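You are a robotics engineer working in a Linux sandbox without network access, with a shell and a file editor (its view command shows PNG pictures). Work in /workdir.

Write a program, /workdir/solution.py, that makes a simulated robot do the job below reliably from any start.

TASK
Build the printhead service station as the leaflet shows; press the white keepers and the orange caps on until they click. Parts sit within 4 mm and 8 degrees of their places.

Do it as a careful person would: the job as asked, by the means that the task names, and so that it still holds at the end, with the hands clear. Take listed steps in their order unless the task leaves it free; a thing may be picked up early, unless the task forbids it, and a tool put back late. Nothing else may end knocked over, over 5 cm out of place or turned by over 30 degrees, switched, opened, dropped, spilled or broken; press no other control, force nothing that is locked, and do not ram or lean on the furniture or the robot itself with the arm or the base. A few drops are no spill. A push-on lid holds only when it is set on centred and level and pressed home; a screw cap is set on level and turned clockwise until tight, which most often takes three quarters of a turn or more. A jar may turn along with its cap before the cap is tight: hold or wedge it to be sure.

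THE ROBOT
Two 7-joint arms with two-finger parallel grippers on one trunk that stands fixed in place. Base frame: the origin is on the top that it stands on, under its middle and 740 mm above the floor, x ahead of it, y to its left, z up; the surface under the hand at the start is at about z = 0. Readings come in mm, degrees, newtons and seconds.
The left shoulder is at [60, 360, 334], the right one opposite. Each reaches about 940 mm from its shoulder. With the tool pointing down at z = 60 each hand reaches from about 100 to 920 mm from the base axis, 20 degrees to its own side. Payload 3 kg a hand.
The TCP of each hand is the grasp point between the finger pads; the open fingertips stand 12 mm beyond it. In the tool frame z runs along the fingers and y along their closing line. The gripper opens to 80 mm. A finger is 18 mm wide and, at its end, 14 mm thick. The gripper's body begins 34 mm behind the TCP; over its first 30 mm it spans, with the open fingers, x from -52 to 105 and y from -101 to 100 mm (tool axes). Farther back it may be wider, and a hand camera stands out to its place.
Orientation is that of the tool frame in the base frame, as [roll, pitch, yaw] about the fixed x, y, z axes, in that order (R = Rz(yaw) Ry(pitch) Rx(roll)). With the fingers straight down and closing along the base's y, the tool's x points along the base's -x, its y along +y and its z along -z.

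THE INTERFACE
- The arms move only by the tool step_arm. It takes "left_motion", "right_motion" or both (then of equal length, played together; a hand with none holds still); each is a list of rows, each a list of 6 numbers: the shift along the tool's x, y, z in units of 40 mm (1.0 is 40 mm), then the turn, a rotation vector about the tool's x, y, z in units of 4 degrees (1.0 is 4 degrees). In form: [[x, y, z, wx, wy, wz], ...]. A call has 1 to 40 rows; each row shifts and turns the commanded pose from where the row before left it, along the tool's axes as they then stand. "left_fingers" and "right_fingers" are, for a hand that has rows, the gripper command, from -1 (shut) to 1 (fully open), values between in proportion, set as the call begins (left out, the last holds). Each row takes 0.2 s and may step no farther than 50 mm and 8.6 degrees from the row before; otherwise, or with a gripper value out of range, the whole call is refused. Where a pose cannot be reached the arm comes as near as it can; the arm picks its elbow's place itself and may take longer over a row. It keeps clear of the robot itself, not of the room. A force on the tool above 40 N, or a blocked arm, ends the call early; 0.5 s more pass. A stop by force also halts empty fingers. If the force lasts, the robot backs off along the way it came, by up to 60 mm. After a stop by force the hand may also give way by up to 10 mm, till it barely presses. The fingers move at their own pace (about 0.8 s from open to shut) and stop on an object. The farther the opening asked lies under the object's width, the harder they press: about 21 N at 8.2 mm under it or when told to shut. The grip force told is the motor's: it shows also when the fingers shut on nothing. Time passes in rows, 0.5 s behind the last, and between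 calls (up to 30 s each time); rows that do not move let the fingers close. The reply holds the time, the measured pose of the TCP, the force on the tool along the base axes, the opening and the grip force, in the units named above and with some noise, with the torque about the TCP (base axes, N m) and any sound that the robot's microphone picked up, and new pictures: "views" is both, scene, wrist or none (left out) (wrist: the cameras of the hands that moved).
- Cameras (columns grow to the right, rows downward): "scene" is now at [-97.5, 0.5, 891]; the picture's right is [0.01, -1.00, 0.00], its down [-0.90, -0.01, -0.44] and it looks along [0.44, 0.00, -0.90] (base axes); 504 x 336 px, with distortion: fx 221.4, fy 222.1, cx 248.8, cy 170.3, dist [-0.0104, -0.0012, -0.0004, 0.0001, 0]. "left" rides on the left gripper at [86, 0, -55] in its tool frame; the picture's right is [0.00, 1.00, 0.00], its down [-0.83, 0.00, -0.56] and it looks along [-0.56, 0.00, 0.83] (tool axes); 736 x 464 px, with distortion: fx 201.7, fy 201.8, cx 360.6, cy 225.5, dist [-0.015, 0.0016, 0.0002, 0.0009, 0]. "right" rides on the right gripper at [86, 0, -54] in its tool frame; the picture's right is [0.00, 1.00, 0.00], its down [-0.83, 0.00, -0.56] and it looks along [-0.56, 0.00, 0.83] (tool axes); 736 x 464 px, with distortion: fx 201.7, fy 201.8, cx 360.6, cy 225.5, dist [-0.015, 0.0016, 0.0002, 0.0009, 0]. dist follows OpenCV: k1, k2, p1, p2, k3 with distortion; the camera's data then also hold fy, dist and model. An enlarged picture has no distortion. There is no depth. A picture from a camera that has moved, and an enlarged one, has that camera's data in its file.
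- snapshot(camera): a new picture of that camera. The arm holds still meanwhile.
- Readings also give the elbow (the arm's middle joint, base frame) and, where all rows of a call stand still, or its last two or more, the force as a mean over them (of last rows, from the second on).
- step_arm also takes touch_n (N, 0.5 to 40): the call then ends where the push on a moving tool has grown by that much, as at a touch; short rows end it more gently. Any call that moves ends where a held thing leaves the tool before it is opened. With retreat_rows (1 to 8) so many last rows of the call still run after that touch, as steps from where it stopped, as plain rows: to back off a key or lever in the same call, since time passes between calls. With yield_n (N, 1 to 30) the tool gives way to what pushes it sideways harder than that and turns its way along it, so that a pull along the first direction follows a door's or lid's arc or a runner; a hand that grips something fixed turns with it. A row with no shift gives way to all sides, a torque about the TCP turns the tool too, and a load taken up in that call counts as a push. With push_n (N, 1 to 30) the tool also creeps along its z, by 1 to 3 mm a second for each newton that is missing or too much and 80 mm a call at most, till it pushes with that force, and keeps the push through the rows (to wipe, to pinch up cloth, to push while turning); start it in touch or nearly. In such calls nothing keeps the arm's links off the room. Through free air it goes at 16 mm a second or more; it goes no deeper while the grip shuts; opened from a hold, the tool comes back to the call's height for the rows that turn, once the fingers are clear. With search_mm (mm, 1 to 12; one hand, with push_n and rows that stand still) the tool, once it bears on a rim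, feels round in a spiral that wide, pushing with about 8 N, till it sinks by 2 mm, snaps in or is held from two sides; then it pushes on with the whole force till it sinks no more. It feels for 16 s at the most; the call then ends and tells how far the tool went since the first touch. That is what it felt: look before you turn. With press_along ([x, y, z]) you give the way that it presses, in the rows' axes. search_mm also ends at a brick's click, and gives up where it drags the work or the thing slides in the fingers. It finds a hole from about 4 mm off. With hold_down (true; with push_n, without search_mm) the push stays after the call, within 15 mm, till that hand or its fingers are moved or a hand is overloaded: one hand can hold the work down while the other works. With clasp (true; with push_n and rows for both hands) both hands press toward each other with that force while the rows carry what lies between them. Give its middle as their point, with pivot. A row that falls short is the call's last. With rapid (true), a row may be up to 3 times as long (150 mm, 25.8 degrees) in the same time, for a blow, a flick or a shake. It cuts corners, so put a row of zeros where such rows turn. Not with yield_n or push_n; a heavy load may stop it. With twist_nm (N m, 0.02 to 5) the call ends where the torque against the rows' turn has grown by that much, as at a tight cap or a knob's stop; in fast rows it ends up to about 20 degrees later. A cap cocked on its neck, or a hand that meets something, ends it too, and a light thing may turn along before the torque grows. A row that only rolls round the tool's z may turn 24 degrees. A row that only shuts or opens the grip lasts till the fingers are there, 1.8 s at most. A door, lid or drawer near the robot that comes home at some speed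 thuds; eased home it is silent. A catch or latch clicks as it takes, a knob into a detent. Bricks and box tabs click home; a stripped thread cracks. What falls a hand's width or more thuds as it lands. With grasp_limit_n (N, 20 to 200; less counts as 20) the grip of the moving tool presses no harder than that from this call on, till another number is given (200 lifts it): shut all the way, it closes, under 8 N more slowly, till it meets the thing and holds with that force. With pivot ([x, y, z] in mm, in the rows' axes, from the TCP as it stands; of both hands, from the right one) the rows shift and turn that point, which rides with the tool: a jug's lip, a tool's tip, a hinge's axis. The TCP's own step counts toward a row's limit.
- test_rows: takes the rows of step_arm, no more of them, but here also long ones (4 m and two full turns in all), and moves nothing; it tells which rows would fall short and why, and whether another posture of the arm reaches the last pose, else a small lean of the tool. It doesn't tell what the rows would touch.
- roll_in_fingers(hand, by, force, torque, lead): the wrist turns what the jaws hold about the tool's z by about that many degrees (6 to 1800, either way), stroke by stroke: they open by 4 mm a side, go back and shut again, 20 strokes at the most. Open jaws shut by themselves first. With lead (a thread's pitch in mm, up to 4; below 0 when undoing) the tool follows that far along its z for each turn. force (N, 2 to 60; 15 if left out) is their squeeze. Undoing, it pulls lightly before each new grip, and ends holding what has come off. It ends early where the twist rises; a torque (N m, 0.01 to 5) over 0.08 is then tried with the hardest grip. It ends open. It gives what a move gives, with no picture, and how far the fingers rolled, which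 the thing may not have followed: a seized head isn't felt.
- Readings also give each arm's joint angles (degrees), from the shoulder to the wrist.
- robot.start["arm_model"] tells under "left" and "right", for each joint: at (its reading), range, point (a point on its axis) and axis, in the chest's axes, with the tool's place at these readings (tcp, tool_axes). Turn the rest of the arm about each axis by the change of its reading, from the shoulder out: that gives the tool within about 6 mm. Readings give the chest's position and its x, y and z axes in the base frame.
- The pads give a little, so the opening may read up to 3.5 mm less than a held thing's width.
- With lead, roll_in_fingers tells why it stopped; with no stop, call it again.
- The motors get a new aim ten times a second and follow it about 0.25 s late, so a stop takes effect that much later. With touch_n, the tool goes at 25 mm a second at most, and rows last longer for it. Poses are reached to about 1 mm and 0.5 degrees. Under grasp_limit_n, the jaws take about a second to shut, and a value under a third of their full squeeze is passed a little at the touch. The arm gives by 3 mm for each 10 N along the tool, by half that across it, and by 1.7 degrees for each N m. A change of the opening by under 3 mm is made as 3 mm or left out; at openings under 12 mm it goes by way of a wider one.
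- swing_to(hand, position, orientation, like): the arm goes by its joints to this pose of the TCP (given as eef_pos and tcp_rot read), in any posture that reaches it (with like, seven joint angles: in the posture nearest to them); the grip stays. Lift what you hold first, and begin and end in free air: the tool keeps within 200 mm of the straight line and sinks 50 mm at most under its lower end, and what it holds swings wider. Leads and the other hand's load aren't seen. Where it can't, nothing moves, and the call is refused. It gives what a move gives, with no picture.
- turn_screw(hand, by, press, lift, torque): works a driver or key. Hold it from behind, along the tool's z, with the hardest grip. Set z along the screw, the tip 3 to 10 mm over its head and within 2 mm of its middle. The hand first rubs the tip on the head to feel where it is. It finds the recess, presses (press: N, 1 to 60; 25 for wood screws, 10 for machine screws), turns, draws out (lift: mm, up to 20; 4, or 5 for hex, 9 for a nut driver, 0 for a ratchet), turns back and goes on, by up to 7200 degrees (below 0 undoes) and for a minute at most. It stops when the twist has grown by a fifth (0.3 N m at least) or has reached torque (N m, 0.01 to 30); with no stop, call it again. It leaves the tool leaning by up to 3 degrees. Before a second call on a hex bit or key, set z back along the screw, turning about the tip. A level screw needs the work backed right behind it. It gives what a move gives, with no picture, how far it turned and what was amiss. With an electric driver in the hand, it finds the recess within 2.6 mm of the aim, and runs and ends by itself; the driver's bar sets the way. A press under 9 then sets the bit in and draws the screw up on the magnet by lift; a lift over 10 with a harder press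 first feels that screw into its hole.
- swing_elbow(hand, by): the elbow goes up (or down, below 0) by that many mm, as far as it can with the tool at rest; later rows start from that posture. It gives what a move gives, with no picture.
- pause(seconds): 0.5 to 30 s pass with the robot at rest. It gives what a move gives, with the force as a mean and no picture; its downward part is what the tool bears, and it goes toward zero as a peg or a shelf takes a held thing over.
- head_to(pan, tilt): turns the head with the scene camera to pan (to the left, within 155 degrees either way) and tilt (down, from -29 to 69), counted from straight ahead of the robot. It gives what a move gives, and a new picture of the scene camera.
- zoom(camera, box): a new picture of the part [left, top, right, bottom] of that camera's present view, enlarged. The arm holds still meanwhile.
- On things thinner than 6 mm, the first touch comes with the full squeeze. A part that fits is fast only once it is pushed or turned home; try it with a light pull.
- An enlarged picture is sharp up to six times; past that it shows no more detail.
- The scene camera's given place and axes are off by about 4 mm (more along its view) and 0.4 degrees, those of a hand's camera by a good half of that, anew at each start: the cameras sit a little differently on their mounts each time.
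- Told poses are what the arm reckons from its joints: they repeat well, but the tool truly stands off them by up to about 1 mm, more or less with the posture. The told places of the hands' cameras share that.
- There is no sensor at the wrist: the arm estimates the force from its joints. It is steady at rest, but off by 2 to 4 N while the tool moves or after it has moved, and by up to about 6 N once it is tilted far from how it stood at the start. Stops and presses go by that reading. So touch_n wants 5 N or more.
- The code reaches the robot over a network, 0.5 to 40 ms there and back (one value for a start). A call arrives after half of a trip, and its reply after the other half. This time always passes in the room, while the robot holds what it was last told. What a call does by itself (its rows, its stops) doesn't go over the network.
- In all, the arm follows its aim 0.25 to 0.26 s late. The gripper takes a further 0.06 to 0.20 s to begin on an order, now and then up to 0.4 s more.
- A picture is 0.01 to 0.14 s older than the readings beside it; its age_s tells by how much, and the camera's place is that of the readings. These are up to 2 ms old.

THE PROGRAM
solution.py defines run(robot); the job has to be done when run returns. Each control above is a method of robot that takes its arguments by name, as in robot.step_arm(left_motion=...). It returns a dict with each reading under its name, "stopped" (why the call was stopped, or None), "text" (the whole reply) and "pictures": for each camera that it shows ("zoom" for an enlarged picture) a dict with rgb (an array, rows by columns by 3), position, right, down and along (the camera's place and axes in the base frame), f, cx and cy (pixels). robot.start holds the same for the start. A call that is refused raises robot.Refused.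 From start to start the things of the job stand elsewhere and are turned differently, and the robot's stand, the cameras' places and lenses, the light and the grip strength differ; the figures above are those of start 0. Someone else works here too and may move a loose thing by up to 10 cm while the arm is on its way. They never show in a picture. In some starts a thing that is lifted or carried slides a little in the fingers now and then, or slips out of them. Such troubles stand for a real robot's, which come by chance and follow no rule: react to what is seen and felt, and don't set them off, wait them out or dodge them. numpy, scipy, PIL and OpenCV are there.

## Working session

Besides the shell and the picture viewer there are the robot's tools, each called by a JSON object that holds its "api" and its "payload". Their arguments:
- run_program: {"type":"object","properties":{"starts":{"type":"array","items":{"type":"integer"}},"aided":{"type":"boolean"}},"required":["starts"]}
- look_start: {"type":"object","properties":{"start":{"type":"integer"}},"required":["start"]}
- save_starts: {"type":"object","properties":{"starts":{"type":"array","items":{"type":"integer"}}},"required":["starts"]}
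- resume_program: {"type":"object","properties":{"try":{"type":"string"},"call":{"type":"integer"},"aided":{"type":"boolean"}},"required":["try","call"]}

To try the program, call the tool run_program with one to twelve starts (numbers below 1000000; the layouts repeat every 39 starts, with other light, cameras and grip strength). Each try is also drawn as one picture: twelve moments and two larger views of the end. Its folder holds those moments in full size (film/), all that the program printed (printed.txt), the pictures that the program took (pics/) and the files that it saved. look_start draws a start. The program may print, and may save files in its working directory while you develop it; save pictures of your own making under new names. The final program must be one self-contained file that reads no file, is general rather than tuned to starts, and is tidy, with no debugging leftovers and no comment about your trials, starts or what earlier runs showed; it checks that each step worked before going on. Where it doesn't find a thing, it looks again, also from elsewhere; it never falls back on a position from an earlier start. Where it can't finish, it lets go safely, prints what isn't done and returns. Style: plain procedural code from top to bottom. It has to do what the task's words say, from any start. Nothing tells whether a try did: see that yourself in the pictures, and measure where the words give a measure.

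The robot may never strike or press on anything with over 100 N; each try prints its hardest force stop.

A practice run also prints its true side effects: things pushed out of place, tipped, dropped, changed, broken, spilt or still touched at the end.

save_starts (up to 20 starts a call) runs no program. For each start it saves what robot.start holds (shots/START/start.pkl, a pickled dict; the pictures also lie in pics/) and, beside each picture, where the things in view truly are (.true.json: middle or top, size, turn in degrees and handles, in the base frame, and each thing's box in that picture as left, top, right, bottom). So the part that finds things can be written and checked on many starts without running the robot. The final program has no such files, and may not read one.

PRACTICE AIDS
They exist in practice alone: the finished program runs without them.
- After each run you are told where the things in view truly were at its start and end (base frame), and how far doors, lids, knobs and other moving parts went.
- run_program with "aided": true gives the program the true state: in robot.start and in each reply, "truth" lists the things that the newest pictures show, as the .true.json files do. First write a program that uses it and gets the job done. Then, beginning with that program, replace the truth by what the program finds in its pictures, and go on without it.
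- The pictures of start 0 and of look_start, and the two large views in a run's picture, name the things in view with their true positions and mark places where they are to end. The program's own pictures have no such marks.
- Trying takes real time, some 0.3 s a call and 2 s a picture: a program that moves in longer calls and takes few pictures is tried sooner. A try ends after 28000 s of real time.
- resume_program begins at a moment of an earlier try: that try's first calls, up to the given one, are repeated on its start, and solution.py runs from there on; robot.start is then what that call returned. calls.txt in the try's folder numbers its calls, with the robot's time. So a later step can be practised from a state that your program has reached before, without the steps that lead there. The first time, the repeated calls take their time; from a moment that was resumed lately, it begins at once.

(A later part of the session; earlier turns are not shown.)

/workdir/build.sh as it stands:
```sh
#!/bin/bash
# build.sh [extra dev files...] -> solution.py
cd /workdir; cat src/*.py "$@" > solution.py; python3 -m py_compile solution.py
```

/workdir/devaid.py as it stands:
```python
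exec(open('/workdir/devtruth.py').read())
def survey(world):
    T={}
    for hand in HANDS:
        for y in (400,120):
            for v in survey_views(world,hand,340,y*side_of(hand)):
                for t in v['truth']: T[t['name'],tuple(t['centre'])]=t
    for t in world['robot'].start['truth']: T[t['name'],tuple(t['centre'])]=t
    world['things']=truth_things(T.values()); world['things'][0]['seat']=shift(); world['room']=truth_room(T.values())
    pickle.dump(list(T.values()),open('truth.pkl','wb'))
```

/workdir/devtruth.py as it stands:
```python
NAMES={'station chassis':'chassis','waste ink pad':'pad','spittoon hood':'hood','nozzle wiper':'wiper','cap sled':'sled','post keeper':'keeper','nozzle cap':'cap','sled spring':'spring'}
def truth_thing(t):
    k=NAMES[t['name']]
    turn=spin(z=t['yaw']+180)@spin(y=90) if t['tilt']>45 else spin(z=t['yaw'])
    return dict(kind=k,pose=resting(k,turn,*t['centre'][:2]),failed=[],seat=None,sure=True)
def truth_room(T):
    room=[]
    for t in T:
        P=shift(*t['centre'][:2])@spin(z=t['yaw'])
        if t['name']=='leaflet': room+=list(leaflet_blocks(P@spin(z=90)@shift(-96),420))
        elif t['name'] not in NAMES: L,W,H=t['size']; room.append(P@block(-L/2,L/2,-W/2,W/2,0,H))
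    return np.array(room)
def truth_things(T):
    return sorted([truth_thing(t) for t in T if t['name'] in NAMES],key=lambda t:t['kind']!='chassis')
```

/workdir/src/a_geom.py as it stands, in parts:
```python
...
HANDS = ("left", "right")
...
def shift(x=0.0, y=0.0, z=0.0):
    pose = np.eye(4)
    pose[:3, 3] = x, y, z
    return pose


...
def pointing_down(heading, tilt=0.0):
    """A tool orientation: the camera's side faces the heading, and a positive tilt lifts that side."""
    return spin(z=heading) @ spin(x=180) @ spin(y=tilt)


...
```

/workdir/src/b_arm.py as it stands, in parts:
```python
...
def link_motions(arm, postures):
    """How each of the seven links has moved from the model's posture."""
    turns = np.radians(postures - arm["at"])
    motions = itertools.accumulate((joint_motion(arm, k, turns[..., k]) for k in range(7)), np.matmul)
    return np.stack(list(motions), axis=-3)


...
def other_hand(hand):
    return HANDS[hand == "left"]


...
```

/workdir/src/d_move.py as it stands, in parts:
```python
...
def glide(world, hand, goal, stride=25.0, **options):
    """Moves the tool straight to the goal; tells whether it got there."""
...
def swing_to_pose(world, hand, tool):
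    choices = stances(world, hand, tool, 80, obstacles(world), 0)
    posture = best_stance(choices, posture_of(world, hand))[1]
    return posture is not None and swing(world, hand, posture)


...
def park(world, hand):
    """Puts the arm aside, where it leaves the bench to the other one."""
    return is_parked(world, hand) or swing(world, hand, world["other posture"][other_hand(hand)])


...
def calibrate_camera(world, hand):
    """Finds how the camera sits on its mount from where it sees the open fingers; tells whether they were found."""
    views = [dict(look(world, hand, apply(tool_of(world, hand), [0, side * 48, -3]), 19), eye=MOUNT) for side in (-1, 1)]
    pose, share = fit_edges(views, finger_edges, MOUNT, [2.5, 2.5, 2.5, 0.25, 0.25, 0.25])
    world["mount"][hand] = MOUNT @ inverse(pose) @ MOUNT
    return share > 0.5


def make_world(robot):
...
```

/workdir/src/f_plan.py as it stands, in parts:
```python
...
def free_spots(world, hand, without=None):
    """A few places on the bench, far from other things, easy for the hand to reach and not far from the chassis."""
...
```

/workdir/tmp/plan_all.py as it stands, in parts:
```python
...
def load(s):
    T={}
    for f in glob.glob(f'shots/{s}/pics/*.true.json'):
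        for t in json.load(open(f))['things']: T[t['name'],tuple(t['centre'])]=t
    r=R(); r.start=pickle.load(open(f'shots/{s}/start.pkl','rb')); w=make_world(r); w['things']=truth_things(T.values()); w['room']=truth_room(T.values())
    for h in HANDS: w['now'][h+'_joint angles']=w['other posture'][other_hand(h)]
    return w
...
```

```bash
cd /workdir; grep -n "PLAN" runs/011_start13/log.txt; sed -n '/PLAN keeper/,$p' runs/011_start13/log.txt | grep -v "view" | cut -c1-260 | head -150
```

```text
25:    PLAN pad ('right', True)
49:    PLAN hood ('right', True)
72:    PLAN spring ('right', True)
95:    PLAN spring ('right', True)
122:    PLAN wiper ('right', True)
147:    PLAN wiper ('right', True)
170:    PLAN sled ('left', True)
195:    PLAN keeper ('left', True)
222:    PLAN keeper ('left', True)
249:    PLAN cap ('left', False)
267:    PLAN cap ('left', False)
287:    PLAN cap ('left', True)
315:    PLAN cap ('left', False)
333:    PLAN cap ('right', False)
    PLAN keeper ('left', True)
  335  209.8 swing l  [185.1, -195.0, 82.4] F [0.2, -0.1, 0.0] w 40.0 [ 75  27   2 123  -2  31 -34]
    refit keeper [-1.13 -0.23  0.01 -0.    0.    0.  ] 0.79
  339  211.5 step_ l {'left_fingers': -0.4} [184.9, -194.8, 82.5] F [0.4, -0.3, 0.0] w 24.0 
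  340  212.2 step_ l  [183.9, -195.4, 63.2] F [-0.6, -0.5, 1.2] w 24.0 
  342  214.6 step_ l {'touch_n': 7} [184.4, -195.3, 18.2] F [-0.6, -0.7, 0.3] w 24.0 
  345  216.1 step_ l {'left_fingers': -1.0} [184.4, -195.3, 18.2] F [-0.5, -0.6, 0.2] w 13.0 
    took [ 0.53 -0.07  0.2   0.13  0.05 -0.1 ] 14.0 13.0
  348  217.2 step_ l  [183.9, -195.0, 83.0] F [-1.3, 0.7, -0.2] w 13.0 
  351  218.8 swing l  [312.3, -7.2, 114.8] F [0.3, -1.1, 0.0] w 13.0 [ 54   8   1 148   0  25 -35]
    station [-0.59 -0.13  0.01  0.   -0.    0.07] 0.74
    grip [-0.14 -0.   -0.04  0.02 -0.04 -0.  ] 0.84
  356  220.5 step_ l  [310.9, -8.0, 65.2] F [-0.9, -0.6, 1.6] w 13.0 
    above [-0.42  0.01 -0.   -0.1  -0.1  -0.  ]
  358  221.4 step_ l  [311.9, -8.3, 62.3] F [-1.1, -0.9, 1.6] w 13.0 
    lined [ 0.58 -0.29  0.1  -0.1   0.   -0.  ]
  363  223.7 step_ l {'touch_n': 7} [311.7, -8.5, 51.5] F [-1.5, -0.5, 1.0] w 13.0  stopped in row 9 (left hand): the force on the tool changed by as much as was asked; the commanded pose now lies on the row's line, as far along as th
    down [ 0.38 -0.49  1.5  -0.1   0.   -0.  ]
  368  225.7 step_ l {'touch_n': 16} [311.6, -8.2, 50.3] F [-2.2, 0.4, 1.7] w 13.0  heard: snap stopped in row 7 (left hand): the force on the tool changed by as much as was asked; the commanded pose now lies on the row's line, as far along as th
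    press [ 0.28 -0.19  0.3  -0.1   0.   -0.  ]
  375  228.9 step_ l {'touch_n': 30} [311.7, -8.5, 48.7] F [-2.4, 0.0, 3.1] w 13.0  stopped in row 14 (left hand): the force on the tool changed by as much as was asked; the commanded pose now lies on the row's line, as far along as t
    press [ 0.38 -0.49 -1.3  -0.2  -0.1  -0.  ]
  378  230.3 step_ l {'left_fingers': -0.55} [312.2, -7.4, 48.7] F [-1.2, -1.3, 0.1] w 18.0 
  379  231.8 step_ l  [311.9, -8.2, 113.4] F [-0.8, 0.1, -0.1] w 18.0 
    PLAN keeper ('left', True)
  388  236.7 swing l  [337.7, -305.8, 82.9] F [-1.2, 1.0, 0.8] w 18.0 [ 63  48   5  83  -6  48 -20]
    refit keeper [-0.35 -0.38  0.02 -0.    0.    0.  ] 0.78
  391  238.3 step_ l {'left_fingers': -0.4} [337.9, -305.8, 83.0] F [-1.1, 0.9, 0.7] w 24.0 
  392  239.1 step_ l  [337.6, -306.7, 63.2] F [-0.8, 0.1, 0.7] w 24.0 
  394  241.4 step_ l {'touch_n': 7} [337.6, -306.1, 18.4] F [-1.7, -0.2, 1.3] w 24.0 
  396  242.7 step_ l {'left_fingers': -1.0} [337.5, -306.0, 18.3] F [-1.9, -0.2, 1.4] w 13.0 
    took [-0.15  0.37  0.3   0.   -0.2  -0.  ] 14.0 13.0
  397  243.8 step_ l  [337.5, -305.6, 83.2] F [-1.0, -0.5, -0.3] w 13.0 
  401  246.1 swing l  [311.6, -103.6, 115.4] F [-0.8, -0.4, 0.5] w 13.0 [ 59  17   2 132  -2  31  -1]
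    station [-0.    0.29  0.01 -0.    0.    0.15] 0.7
    grip [-0.35 -0.07  0.17 -0.04 -0.18 -0.  ] 0.85
  405  247.6 step_ l  [310.7, -103.5, 65.1] F [-0.6, 0.5, 0.1] w 13.0 
    above [-0.45  0.05 -0.2   0.    0.    0.05]
  407  248.5 step_ l  [311.8, -103.3, 62.2] F [-0.7, 0.1, 0.1] w 13.0 
    lined [ 0.65  0.25 -0.1   0.    0.    0.05]
  411  250.8 step_ l {'touch_n': 7} [311.9, -104.0, 51.9] F [-1.3, -0.1, 1.2] w 13.0  stopped in row 9 (left hand): the force on the tool changed by as much as was asked; the commanded pose now lies on the row's line, as far along as th
    down [ 0.75 -0.45  1.8   0.    0.    0.05]
  415  253.1 step_ l {'touch_n': 16} [311.7, -103.6, 50.4] F [-1.1, -0.5, 1.5] w 13.0  heard: snap stopped in row 8 (left hand): the force on the tool changed by as much as was asked; the commanded pose now lies on the row's line, as far along as th
    press [ 0.55 -0.05  0.3  -0.13  0.05  0.04]
  425  256.6 step_ l {'touch_n': 30} [312.2, -104.2, 48.8] F [-1.1, 0.8, 2.4] w 13.0  stopped in row 15 (left hand): the force on the tool changed by as much as was asked; the commanded pose now lies on the row's line, as far along as t
    press [ 1.05 -0.65 -1.3   0.04 -0.09  0.05]
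  429  257.9 step_ l {'left_fingers': -0.55} [311.6, -102.9, 48.8] F [-1.0, -0.6, 1.9] w 18.0 
  431  259.4 step_ l  [311.8, -103.3, 113.9] F [0.0, -0.2, 0.0] w 18.0 
    PLAN cap ('left', False)
  441  265.4 swing l  [384.8, -7.3, 77.6] F [-1.1, -1.0, -0.3] w 18.0 [ 42  19   6 139  -5  22 -72]
    refit cap [-0.32  0.16 -0.02  0.   -0.   -0.5 ] 0.75
  444  267.1 step_ l {'left_fingers': -0.050000000000000044} [384.9, -7.2, 77.5] F [-1.1, -1.0, -0.2] w 38.0 
  445  267.9 step_ l  [384.6, -6.5, 57.9] F [-1.0, -1.1, 0.0] w 38.0 
  447  270.2 step_ l {'touch_n': 7} [384.4, -6.1, 13.2] F [-0.4, -0.1, 1.2] w 38.0 
  450  271.5 step_ l {'left_fingers': -1.0} [384.4, -6.1, 13.1] F [-0.4, 0.0, 1.2] w 26.8 
    took [ 0.01  0.48  0.1  -0.25 -0.19  0.01] 28.0 26.8
  452  272.6 step_ l  [383.7, -6.0, 77.8] F [-0.9, -2.0, -0.2] w 26.8 
  456  274.2 swing l  [418.9, 178.3, 78.6] F [-1.5, -1.0, -0.1] w 26.8 [ 25   9   2 155  -1  15 -92]
    grip [-0.75  0.26  0.02  0.08  0.49 -0.1 ] 0.76
  461  275.5 step_ l  [419.5, 178.6, 23.1] F [-1.2, -0.2, 0.6] w 26.8 
  464  277.0 step_ l {'touch_n': 6} [419.2, 178.7, 13.6] F [-0.1, -1.2, 1.1] w 26.8 
  465  278.3 step_ l {'left_fingers': -0.050000000000000044} [419.1, 178.7, 13.5] F [-0.1, -1.3, 1.2] w 37.8 
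  467  279.9 step_ l  [418.7, 178.0, 78.3] F [-1.0, -0.2, -0.9] w 37.8 
    PLAN cap ('left', False)
  472  283.5 swing l  [366.5, 18.8, 139.9] F [0.3, -0.5, -1.0] w 37.8 [ 41   5  10 146 -41  30 -32]
  474  284.8 swing l  [417.3, 175.4, 80.3] F [2.1, 0.3, 0.5] w 37.8 [ 34  14   6 146 -62  50 -26]
    refit cap [-0.53 -0.36 -0.03 -0.    0.   -0.15] 0.65
  477  286.1 step_ l {'left_fingers': -0.050000000000000044} [417.2, 174.9, 81.0] F [2.3, 0.6, 0.3] w 37.8 
  478  286.8 step_ l  [416.3, 174.7, 60.7] F [2.0, 1.9, 0.9] w 37.8 
  479  289.1 step_ l {'touch_n': 7} [416.6, 174.3, 16.2] F [0.8, 1.7, 0.5] w 37.8 
  481  290.6 step_ l {'left_fingers': -1.0} [416.5, 174.4, 16.2] F [0.9, 1.8, 0.5] w 26.5 
    took [ 0.05 -0.14  0.26 -0.12 -0.01 -0.11] 28.0 26.5
  483  291.8 step_ l  [416.1, 175.0, 81.3] F [2.0, -0.4, -1.4] w 26.5 
  487  293.9 swing l  [450.7, 162.6, 125.6] F [0.8, 0.4, -0.5] w 26.5 [ 22  10  10 139 -25  49 -74]
  492  296.5 swing l  [426.3, 183.8, 83.7] F [-0.9, -1.4, 0.2] w 26.5 [  10   16    7  139   28   51 -155]
    grip [-1.82  0.05  1.91  0.13  0.11 -0.1 ] 0.84
  497  297.7 step_ l  [426.6, 184.2, 28.6] F [-0.8, -1.1, 0.3] w 26.5 
  500  299.3 step_ l {'touch_n': 6} [426.7, 184.0, 19.3] F [-1.0, -1.3, 0.5] w 26.5 
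  502  300.6 step_ l {'left_fingers': -0.050000000000000044} [426.7, 184.0, 19.2] F [-0.9, -1.1, 0.7] w 37.5 
  504  302.1 step_ l  [426.1, 183.6, 84.1] F [-0.6, -1.0, 0.6] w 37.5 
    PLAN cap ('left', True)
  508  304.4 swing l  [490.2, 226.7, 125.0] F [-1.1, -0.4, 0.4] w 37.5 [  14    8    2  143   13   35 -122]
  509  305.5 swing l  [420.2, 179.5, 84.0] F [-1.3, -1.1, -0.1] w 37.5 [  22    8    4  155   -3   17 -121]
    refit cap [ 2.26  1.84 -0.05 -0.    0.   -0.06] 0.81
  512  306.8 step_ l {'left_fingers': -0.050000000000000044} [420.1, 180.0, 83.9] F [-1.1, -1.2, -0.1] w 37.5 
  513  307.5 step_ l  [422.5, 182.0, 63.4] F [-1.7, -1.5, 0.4] w 37.5 
  515  309.8 step_ l {'touch_n': 7} [422.5, 182.5, 18.9] F [-2.9, -0.6, 0.0] w 37.5 
  517  311.2 step_ l {'left_fingers': -1.0} [422.4, 182.5, 18.9] F [-2.9, -0.7, -0.2] w 26.5 
    took [-0.04  0.49 -0.1   0.17  0.1  -0.21] 28.0 26.5
  520  312.3 step_ l  [422.4, 182.8, 84.2] F [-0.8, -0.8, 0.4] w 26.5 
  526  315.2 swing l  [311.2, -27.1, 115.7] F [-0.2, -1.3, -0.2] w 26.5 [ 53   9   4 145  -2  26 -32]
    station [-0.12  0.5  -0.01  0.   -0.   -0.09] 0.72
    grip [-1.35 -0.01  0.43  0.03 -0.18 -0.03] 0.86
  532  317.2 step_ l  [311.0, -26.9, 60.5] F [-1.1, -1.7, 0.9] w 27.0 
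    above [-0.21 -0.26 -0.2   0.1   0.1  -0.05]
  535  318.1 step_ l  [311.1, -26.7, 58.0] F [-1.1, -1.7, 0.6] w 27.5 
    lined [-0.11 -0.06  0.3   0.1  -0.   -0.05]
  540  319.8 step_ l {'touch_n': 7} [311.3, -27.1, 51.6] F [-1.4, -1.3, 1.2] w 27.5  stopped in row 6 (left hand): the force on the tool changed by as much as was asked; the commanded pose now lies on the row's line, as far along as th
    down [ 0.09 -0.46  0.9   0.1  -0.   -0.05]
  548  322.1 step_ l {'touch_n': 16} [311.7, -27.0, 50.4] F [-1.9, -0.8, 1.8] w 27.5  heard: snap stopped in row 8 (left hand): the force on the tool changed by as much as was asked; the commanded pose now lies on the row's line, as far along as th
    press [ 0.49 -0.36 -0.3  -0.    0.   -0.05]
  559  325.1 step_ l {'touch_n': 30} [312.1, -27.2, 50.4] F [-1.3, -0.9, 2.6] w 27.5  stopped in row 12 (left hand): the force on the tool changed by as much as was asked; the commanded pose now lies on the row's line, as far along as t
    press [ 0.89 -0.56 -0.3  -0.1   0.   -0.05]
  561  326.4 step_ l {'left_fingers': -0.19999999999999996} [311.3, -26.9, 50.5] F [-0.7, -1.5, -0.5] w 31.5 
  563  327.9 step_ l  [311.4, -26.4, 114.8] F [0.0, -0.5, -1.0] w 31.5 
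    PLAN cap ('left', False)
  574  334.0 swing l  [231.3, 0.7, 80.0] F [0.3, 0.2, -0.1] w 31.5 [ 64  10   3 149 -26  33 -31]
    refit cap [-0.5   0.65 -0.03  0.   -0.   -0.18] 0.79
  578  335.5 step_ l {'left_fingers': -0.050000000000000044} [231.3, 0.9, 79.9] F [0.4, 0.3, -0.2] w 37.5 
  579  336.2 step_ l  [230.9, 0.5, 59.7] F [-0.5, 0.6, -0.1] w 37.5 
  581  338.6 step_ l {'touch_n': 7} [230.5, 1.0, 15.2] F [-0.9, 1.0, 2.3] w 37.5 
  582  339.9 step_ l {'left_fingers': -1.0} [230.5, 1.0, 15.1] F [-0.7, 0.8, 2.4] w 26.5 
    took [-0.28 -0.07  0.08  0.04 -0.13  0.06] 28.0 26.5
  584  341.1 step_ l  [231.0, 1.7, 79.7] F [-0.2, -0.2, -0.3] w 26.5 
  587  343.1 swing l  [419.7, 180.3, 80.5] F [0.1, -1.8, -0.3] w 26.5 [ 23  12   2 146  10  38  16]
    grip [-1.01  0.03  0.14  0.05 -2.9  -0.04] 0.84
  591  344.4 step_ l  [419.7, 179.9, 24.8] F [-0.5, 0.1, 0.2] w 26.5 
  594  345.9 step_ l {'touch_n': 6} [420.2, 179.6, 14.8] F [-1.5, -1.0, -0.1] w 26.5 
  595  347.2 step_ l {'left_fingers': -0.050000000000000044} [420.1, 179.6, 14.7] F [-1.5, -1.0, 0.1] w 37.5 
  597  348.8 step_ l  [419.5, 179.9, 80.7] F [-0.6, -1.3, 0.1] w 37.5 
    PLAN cap ('right', False)
  607  355.4 swing l  [430.0, 520.3, 329.8] F [-0.9, -1.0, -1.0] w 37.5 [-19 -25  -4 145  -2  61  -2]
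  610  358.6 swing r  [555.9, 45.7, 197.4] F [1.2, 0.2, -0.1] w 16.2 [ 61  20 -22 124 -23  13  71]
  612  360.0 swing r  [415.5, 179.5, 81.2] F [2.7, 1.9, 0.0] w 16.2 [ 87  39 -29 114 -34  20  96]
    refit cap [-0.67  0.49 -0.06  0.    0.    0.25] 0.69
  615  361.7 step_ r {'right_fingers': -0.050000000000000044} [414.7, 179.6, 81.3] F [3.7, 1.3, -0.3] w 38.2 
  616  362.4 step_ r  [414.8, 180.0, 60.5] F [2.3, 2.1, 0.7] w 38.2 
  618  364.8 step_ r {'touch_n': 7} [414.8, 180.2, 16.2] F [2.3, 1.9, -0.2] w 38.2 
  619  366.1 step_ r {'right_fingers': -1.0} [414.8, 180.1, 16.2] F [2.3, 2.0, -0.3] w 26.5 
    took [ 0.28  0.02  0.25 -0.08 -0.1  -0.1 ] 28.0 26.5
  621  367.2 step_ r  [414.8, 179.4, 81.2] F [2.4, 1.7, -0.7] w 26.5 
  626  369.7 swing r  [353.3, 229.9, 235.9] F [1.0, 0.2, -0.8] w 26.5 [ 54  34  16  84 -17  78  64]
  629  371.6 swing r  [205.2, 186.1, 84.3] F [1.6, 1.4, -0.7] w 0.0 [ 41  57  43  83 -21  92  28] stopped (right hand): the held thing left the tool; the commanded pose is now the measured one
    FAILED
```

```bash
cd /workdir; cat mont.py; head -24 runs/011_start13/log.txt | cut -c1-200; ls runs; ls runs/011_start13 | head -20; cat > tmp/showv.py <<'EOF'
import pickle,sys,cv2,numpy as np
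# showv.py out cols scale run n...
out,cols,scale,run=sys.argv[1],int(sys.argv[2]),float(sys.argv[3]),sys.argv[4]
ims=[]
for n in sys.argv[5:]:
    d=pickle.load(open(f'{run}/v{int(n):03d}.pkl','rb')); im=cv2.imdecode(d['png'],1)[...,::-1].copy()
    im=cv2.resize(im,None,fx=scale,fy=scale,interpolation=cv2.INTER_AREA); cv2.putText(im,n,(4,16),0,0.6,(0,0,255),2); ims.append(im)
H=max(i.shape[0] for i in ims);W=max(i.shape[1] for i in ims)
ims=[np.pad(i,((0,H-i.shape[0]),(0,W-i.shape[1]),(0,0))) for i in ims]
while len(ims)%cols: ims.append(ims[0]*0)
cv2.imwrite(out,np.vstack([np.hstack(ims[i:i+cols]) for i in range(0,len(ims),cols)]))
EOF
python3 tmp/showv.py tmp/m.png 4 0.65 runs/011_start13 1 3 7 5 2 4 8 6
```

```text
import sys, numpy as np
from PIL import Image
def mont(files, out, cols=2, scale=1.0):
    ims=[Image.open(f).convert('RGB') if isinstance(f,str) else Image.fromarray(f) for f in files]
    if scale!=1: ims=[i.resize((int(i.width*scale),int(i.height*scale)),Image.LANCZOS) for i in ims]
    w=max(i.width for i in ims); h=max(i.height for i in ims)
    rows=(len(ims)+cols-1)//cols
    M=Image.new('RGB',(w*cols,h*rows))
    for k,i in enumerate(ims): M.paste(i,((k%cols)*w,(k//cols)*h))
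    M.save(out)
if __name__=='__main__':
    mont(sys.argv[4:],sys.argv[1],int(sys.argv[2]),float(sys.argv[3]))
    3    3.0 step_ l {'left_fingers': 1.0} [429.5, 520.1, 329.3] F [-0.3, -1.8, 0.5] w 80.0 
    5    5.1 step_ r {'right_fingers': 1.0} [429.7, -519.6, 330.5] F [2.7, 1.1, -0.9] w 80.0 
    7    6.3 swing l  [429.7, 520.0, 330.0] F [0.0, -1.3, 0.8] w 80.0 [-18 -25  -5 145  -3  61  -1]
    8    8.0 swing l  [340.1, 399.9, 400.4] F [-0.6, -0.2, 0.1] w 80.0 [ -4 -37  -2 141  -3  96  -5]
    view 1
    view 2
   13   10.1 swing l  [339.9, 119.8, 400.0] F [0.1, -0.1, 0.1] w 80.0 [ 28 -24   6 131  13  90  31]
    view 3
    view 4
   18   12.5 swing l  [430.2, 520.4, 330.2] F [-1.7, -1.2, 0.4] w 80.0 [-19 -25  -4 144  -2  61  -2]
   19   14.2 swing r  [340.3, -399.7, 400.3] F [1.5, -0.4, -1.6] w 80.0 [ -4 -37  -2 141  -3  96  -5]
    view 5
    view 6
   25   16.2 swing r  [339.6, -119.5, 399.7] F [0.7, 0.9, -0.8] w 80.0 [ 28 -24   6 131  13  90  31]
    view 7
    view 8
   31   18.6 swing r  [430.1, -520.2, 330.1] F [2.3, 0.9, -0.1] w 80.0 [-19 -25  -4 145  -2  60  -2]
   33   20.6 swing l  [399.3, 179.2, 110.4] F [-0.9, 0.2, 0.5] w 80.0 [ 12   9  12 143  10  52  17]
    view 9
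    view 10
   38   22.9 swing l  [429.3, 520.0, 329.9] F [-1.1, -1.5, 0.1] w 80.0 [-19 -25  -4 145  -2  60  -2]
   40   25.1 swing r  [459.8, -339.8, 109.8] F [1.6, 0.0, 1.3] w 80.0 [  4  12  -2 138   2  55   2]
    view 11
    view 12
002_start0
004_start0
005_start0
006_start0
007_start13
007_start14
007_start2
007_start5
008_start0
009_start0
010_start0
011_start13
calls.txt
film
film.png
log.txt
pics
printed.txt
solution.py
truth.pkl
v001.pkl
v002.pkl
v003.pkl
v004.pkl
v005.pkl
v006.pkl
v007.pkl
v008.pkl
v009.pkl
v010.pkl
v011.pkl
v012.pkl
```

View /workdir/tmp/m.png

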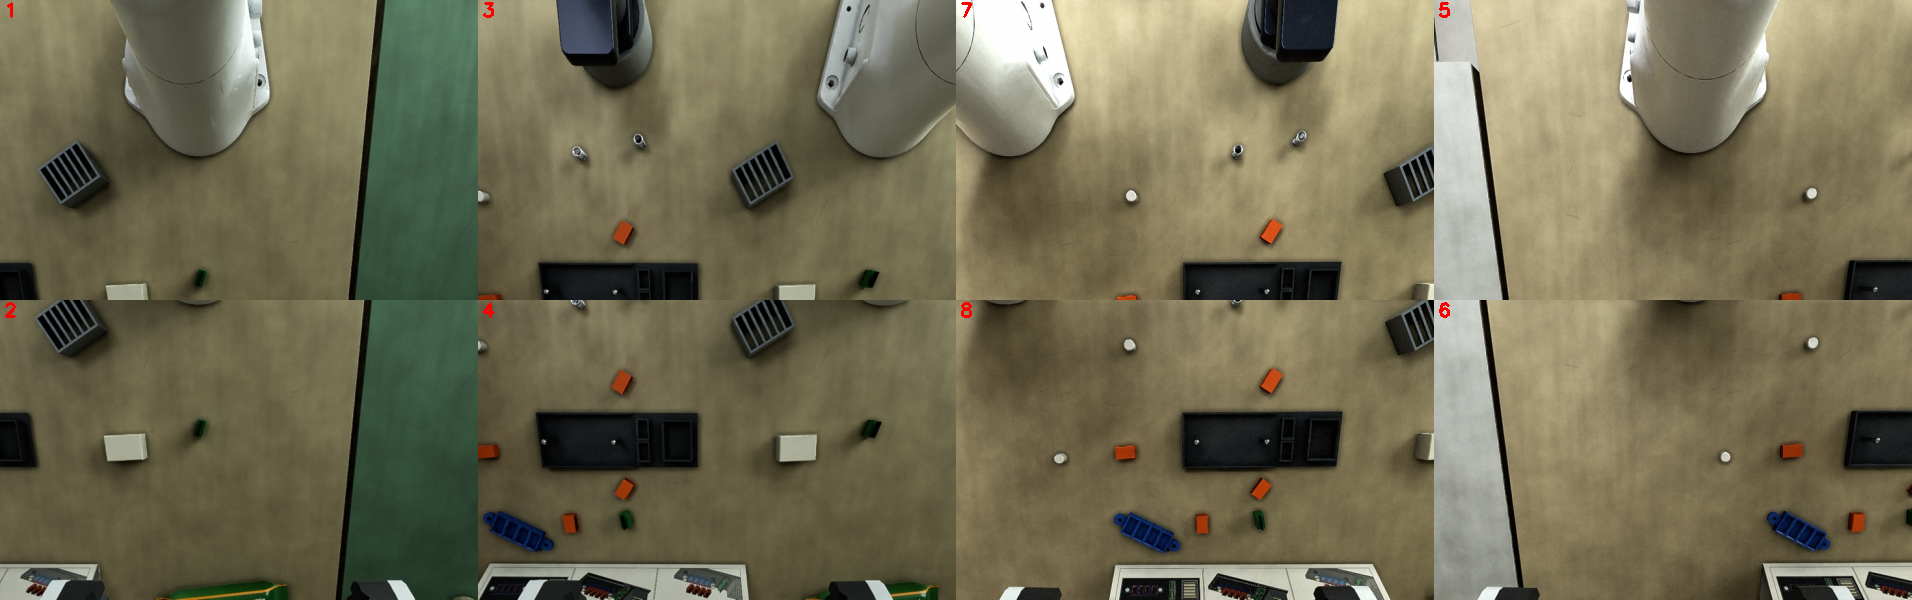

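```bash
cd /workdir; python3 tmp/showv.py tmp/m.png 4 0.6 runs/011_start13 9 10 11 12; python3 mont.py tmp/m2.png 3 0.8 shots/13/pics/*left.png shots/13/pics/*right.png shots/13/pics/*scene.png; python3 mont.py tmp/m3.png 1 1 tmp/m.png tmp/m2.png; ls shots/13/pics; cat shots/13/pics/*scene.true.json | head -c 1500
```

```text
000_left.json
000_left.png
000_left.true.json
000_right.json
000_right.png
000_right.true.json
000_scene.json
000_scene.png
000_scene.true.json
{"time_s": 0.0, "things": [{"name": "station chassis", "centre": [313.0, -8.0, 21.0], "size": [232.0, 80.0, 42.0], "yaw": -90.0, "tilt": 0, "foot_top_z": [0.0, 42.0], "box": [211, 181, 299, 232]}, {"name": "waste ink pad", "centre": [322.0, 251.0, 14.0], "size": [36.0, 52.0, 28.0], "yaw": 3.0, "tilt": 0, "foot_top_z": [0.0, 28.0], "box": [149, 220, 174, 240]}, {"name": "spittoon hood", "centre": [160.0, 193.0, 17.0], "size": [49.0, 65.0, 34.0], "yaw": -149.0, "tilt": 0, "foot_top_z": [0.0, 34.0], "box": [181, 265, 213, 300]}, {"name": "nozzle wiper", "centre": [295.0, 360.0, 16.0], "size": [12.0, 24.0, 31.0], "yaw": -107.0, "tilt": 0, "foot_top_z": [0.0, 31.0], "box": [120, 246, 127, 258]}, {"name": "nozzle wiper", "centre": [434.0, -6.0, 16.0], "size": [12.0, 24.0, 31.0], "yaw": 101.0, "tilt": 0, "foot_top_z": [0.0, 31.0], "box": [237, 162, 245, 174]}, {"name": "sled spring", "centre": [131.0, -52.0, 10.0], "size": [12.0, 12.0, 20.0], "yaw": 25.0, "tilt": 0, "foot_top_z": [0.0, 20.0], "box": [289, 262, 295, 268]}, {"name": "cap sled", "centre": [458.0, -181.0, 6.0], "size": [115.0, 36.0, 11.0], "yaw": -118.0, "tilt": 0, "foot_top_z": [0.0, 11.0], "box": [276, 137, 315, 154]}, {"name": "post keeper", "centre": [185.0, -195.0, 7.0], "size": [14.0, 14.0, 14.0], "yaw": 158.0, "tilt": 0, "foot_top_z": [0.0, 14.0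], "box": [332, 226, 338, 233]}, {"name": "post keeper", "centre": [338.0, -306.0, 7.0], "size": [14.0, 14.0, 14.0], "yaw": 109.0, "tilt": 0, "foot_top_z": [0.0, 14.0], "b
```

View /workdir/tmp/m3.png

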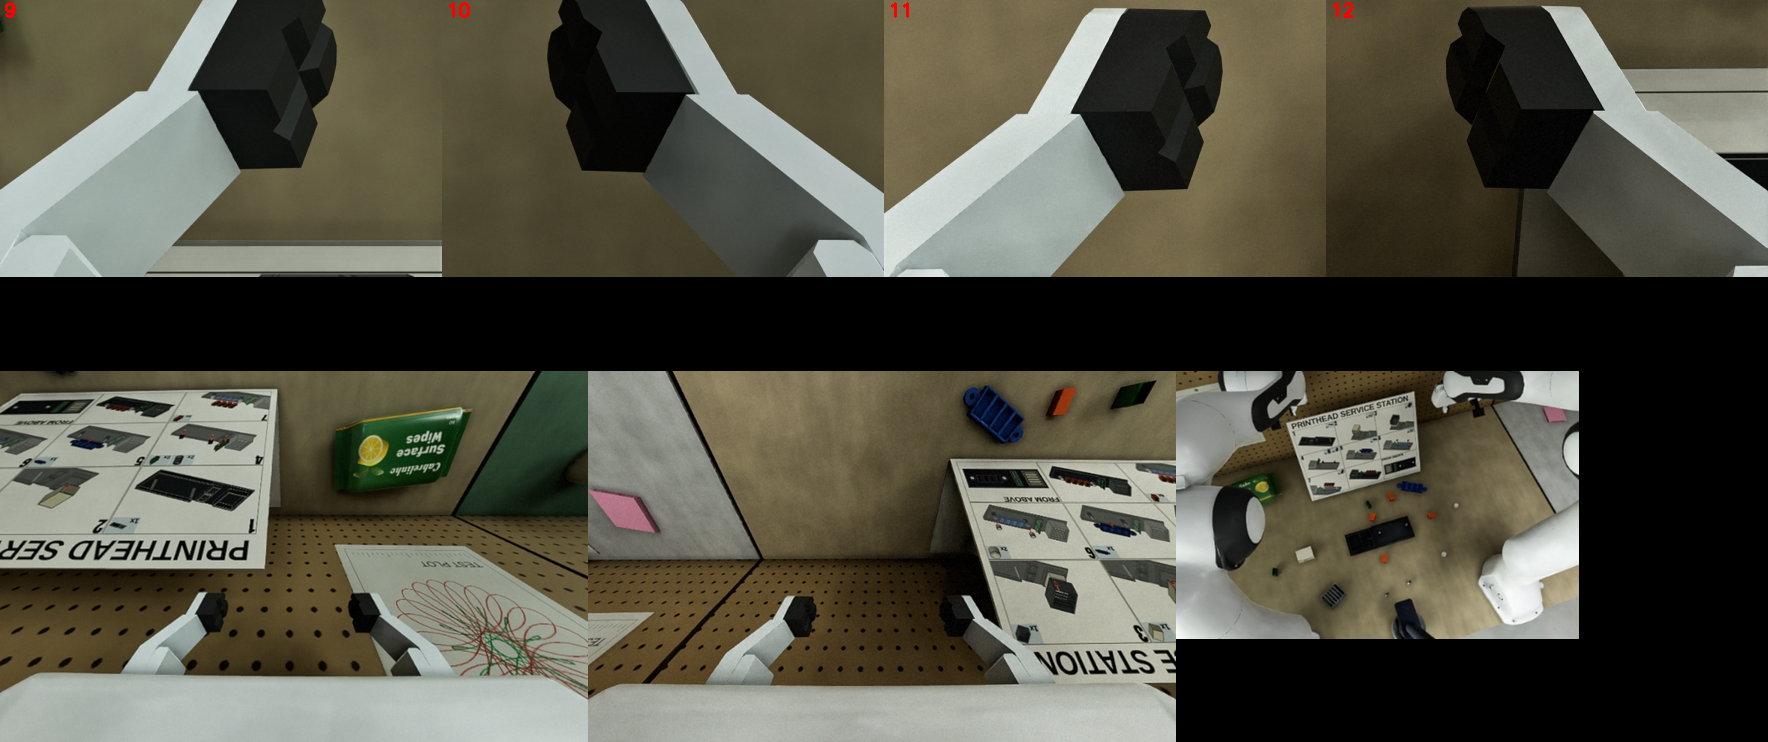

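```bash
cd /workdir
cat > devcollect.py <<'EOF'
def run(robot):
    world = make_world(robot)
    for hand in HANDS:
        arm = world["arms"][hand]
        glide(world, hand, link_motions(arm, world["other posture"][other_hand(hand)])[6] @ arm["tool"], 35, **{hand + "_fingers": 1.0})
    for hand in HANDS:
        park(world, hand)
    survey(world)
    for hand in HANDS[::-1]:
        park(world, other_hand(hand))
        for spot in free_spots(world, hand):
            if swing_to_pose(world, hand, shift(spot[0] - 20, spot[1], 110) @ pointing_down(180, 25)) and calibrate_camera(world, hand):
                break
    pickle.dump(world["mount"],open('mount.pkl','wb'))
EOF
./build.sh devtail.py devaid.py devcollect.py
```

```text
(no output)
```

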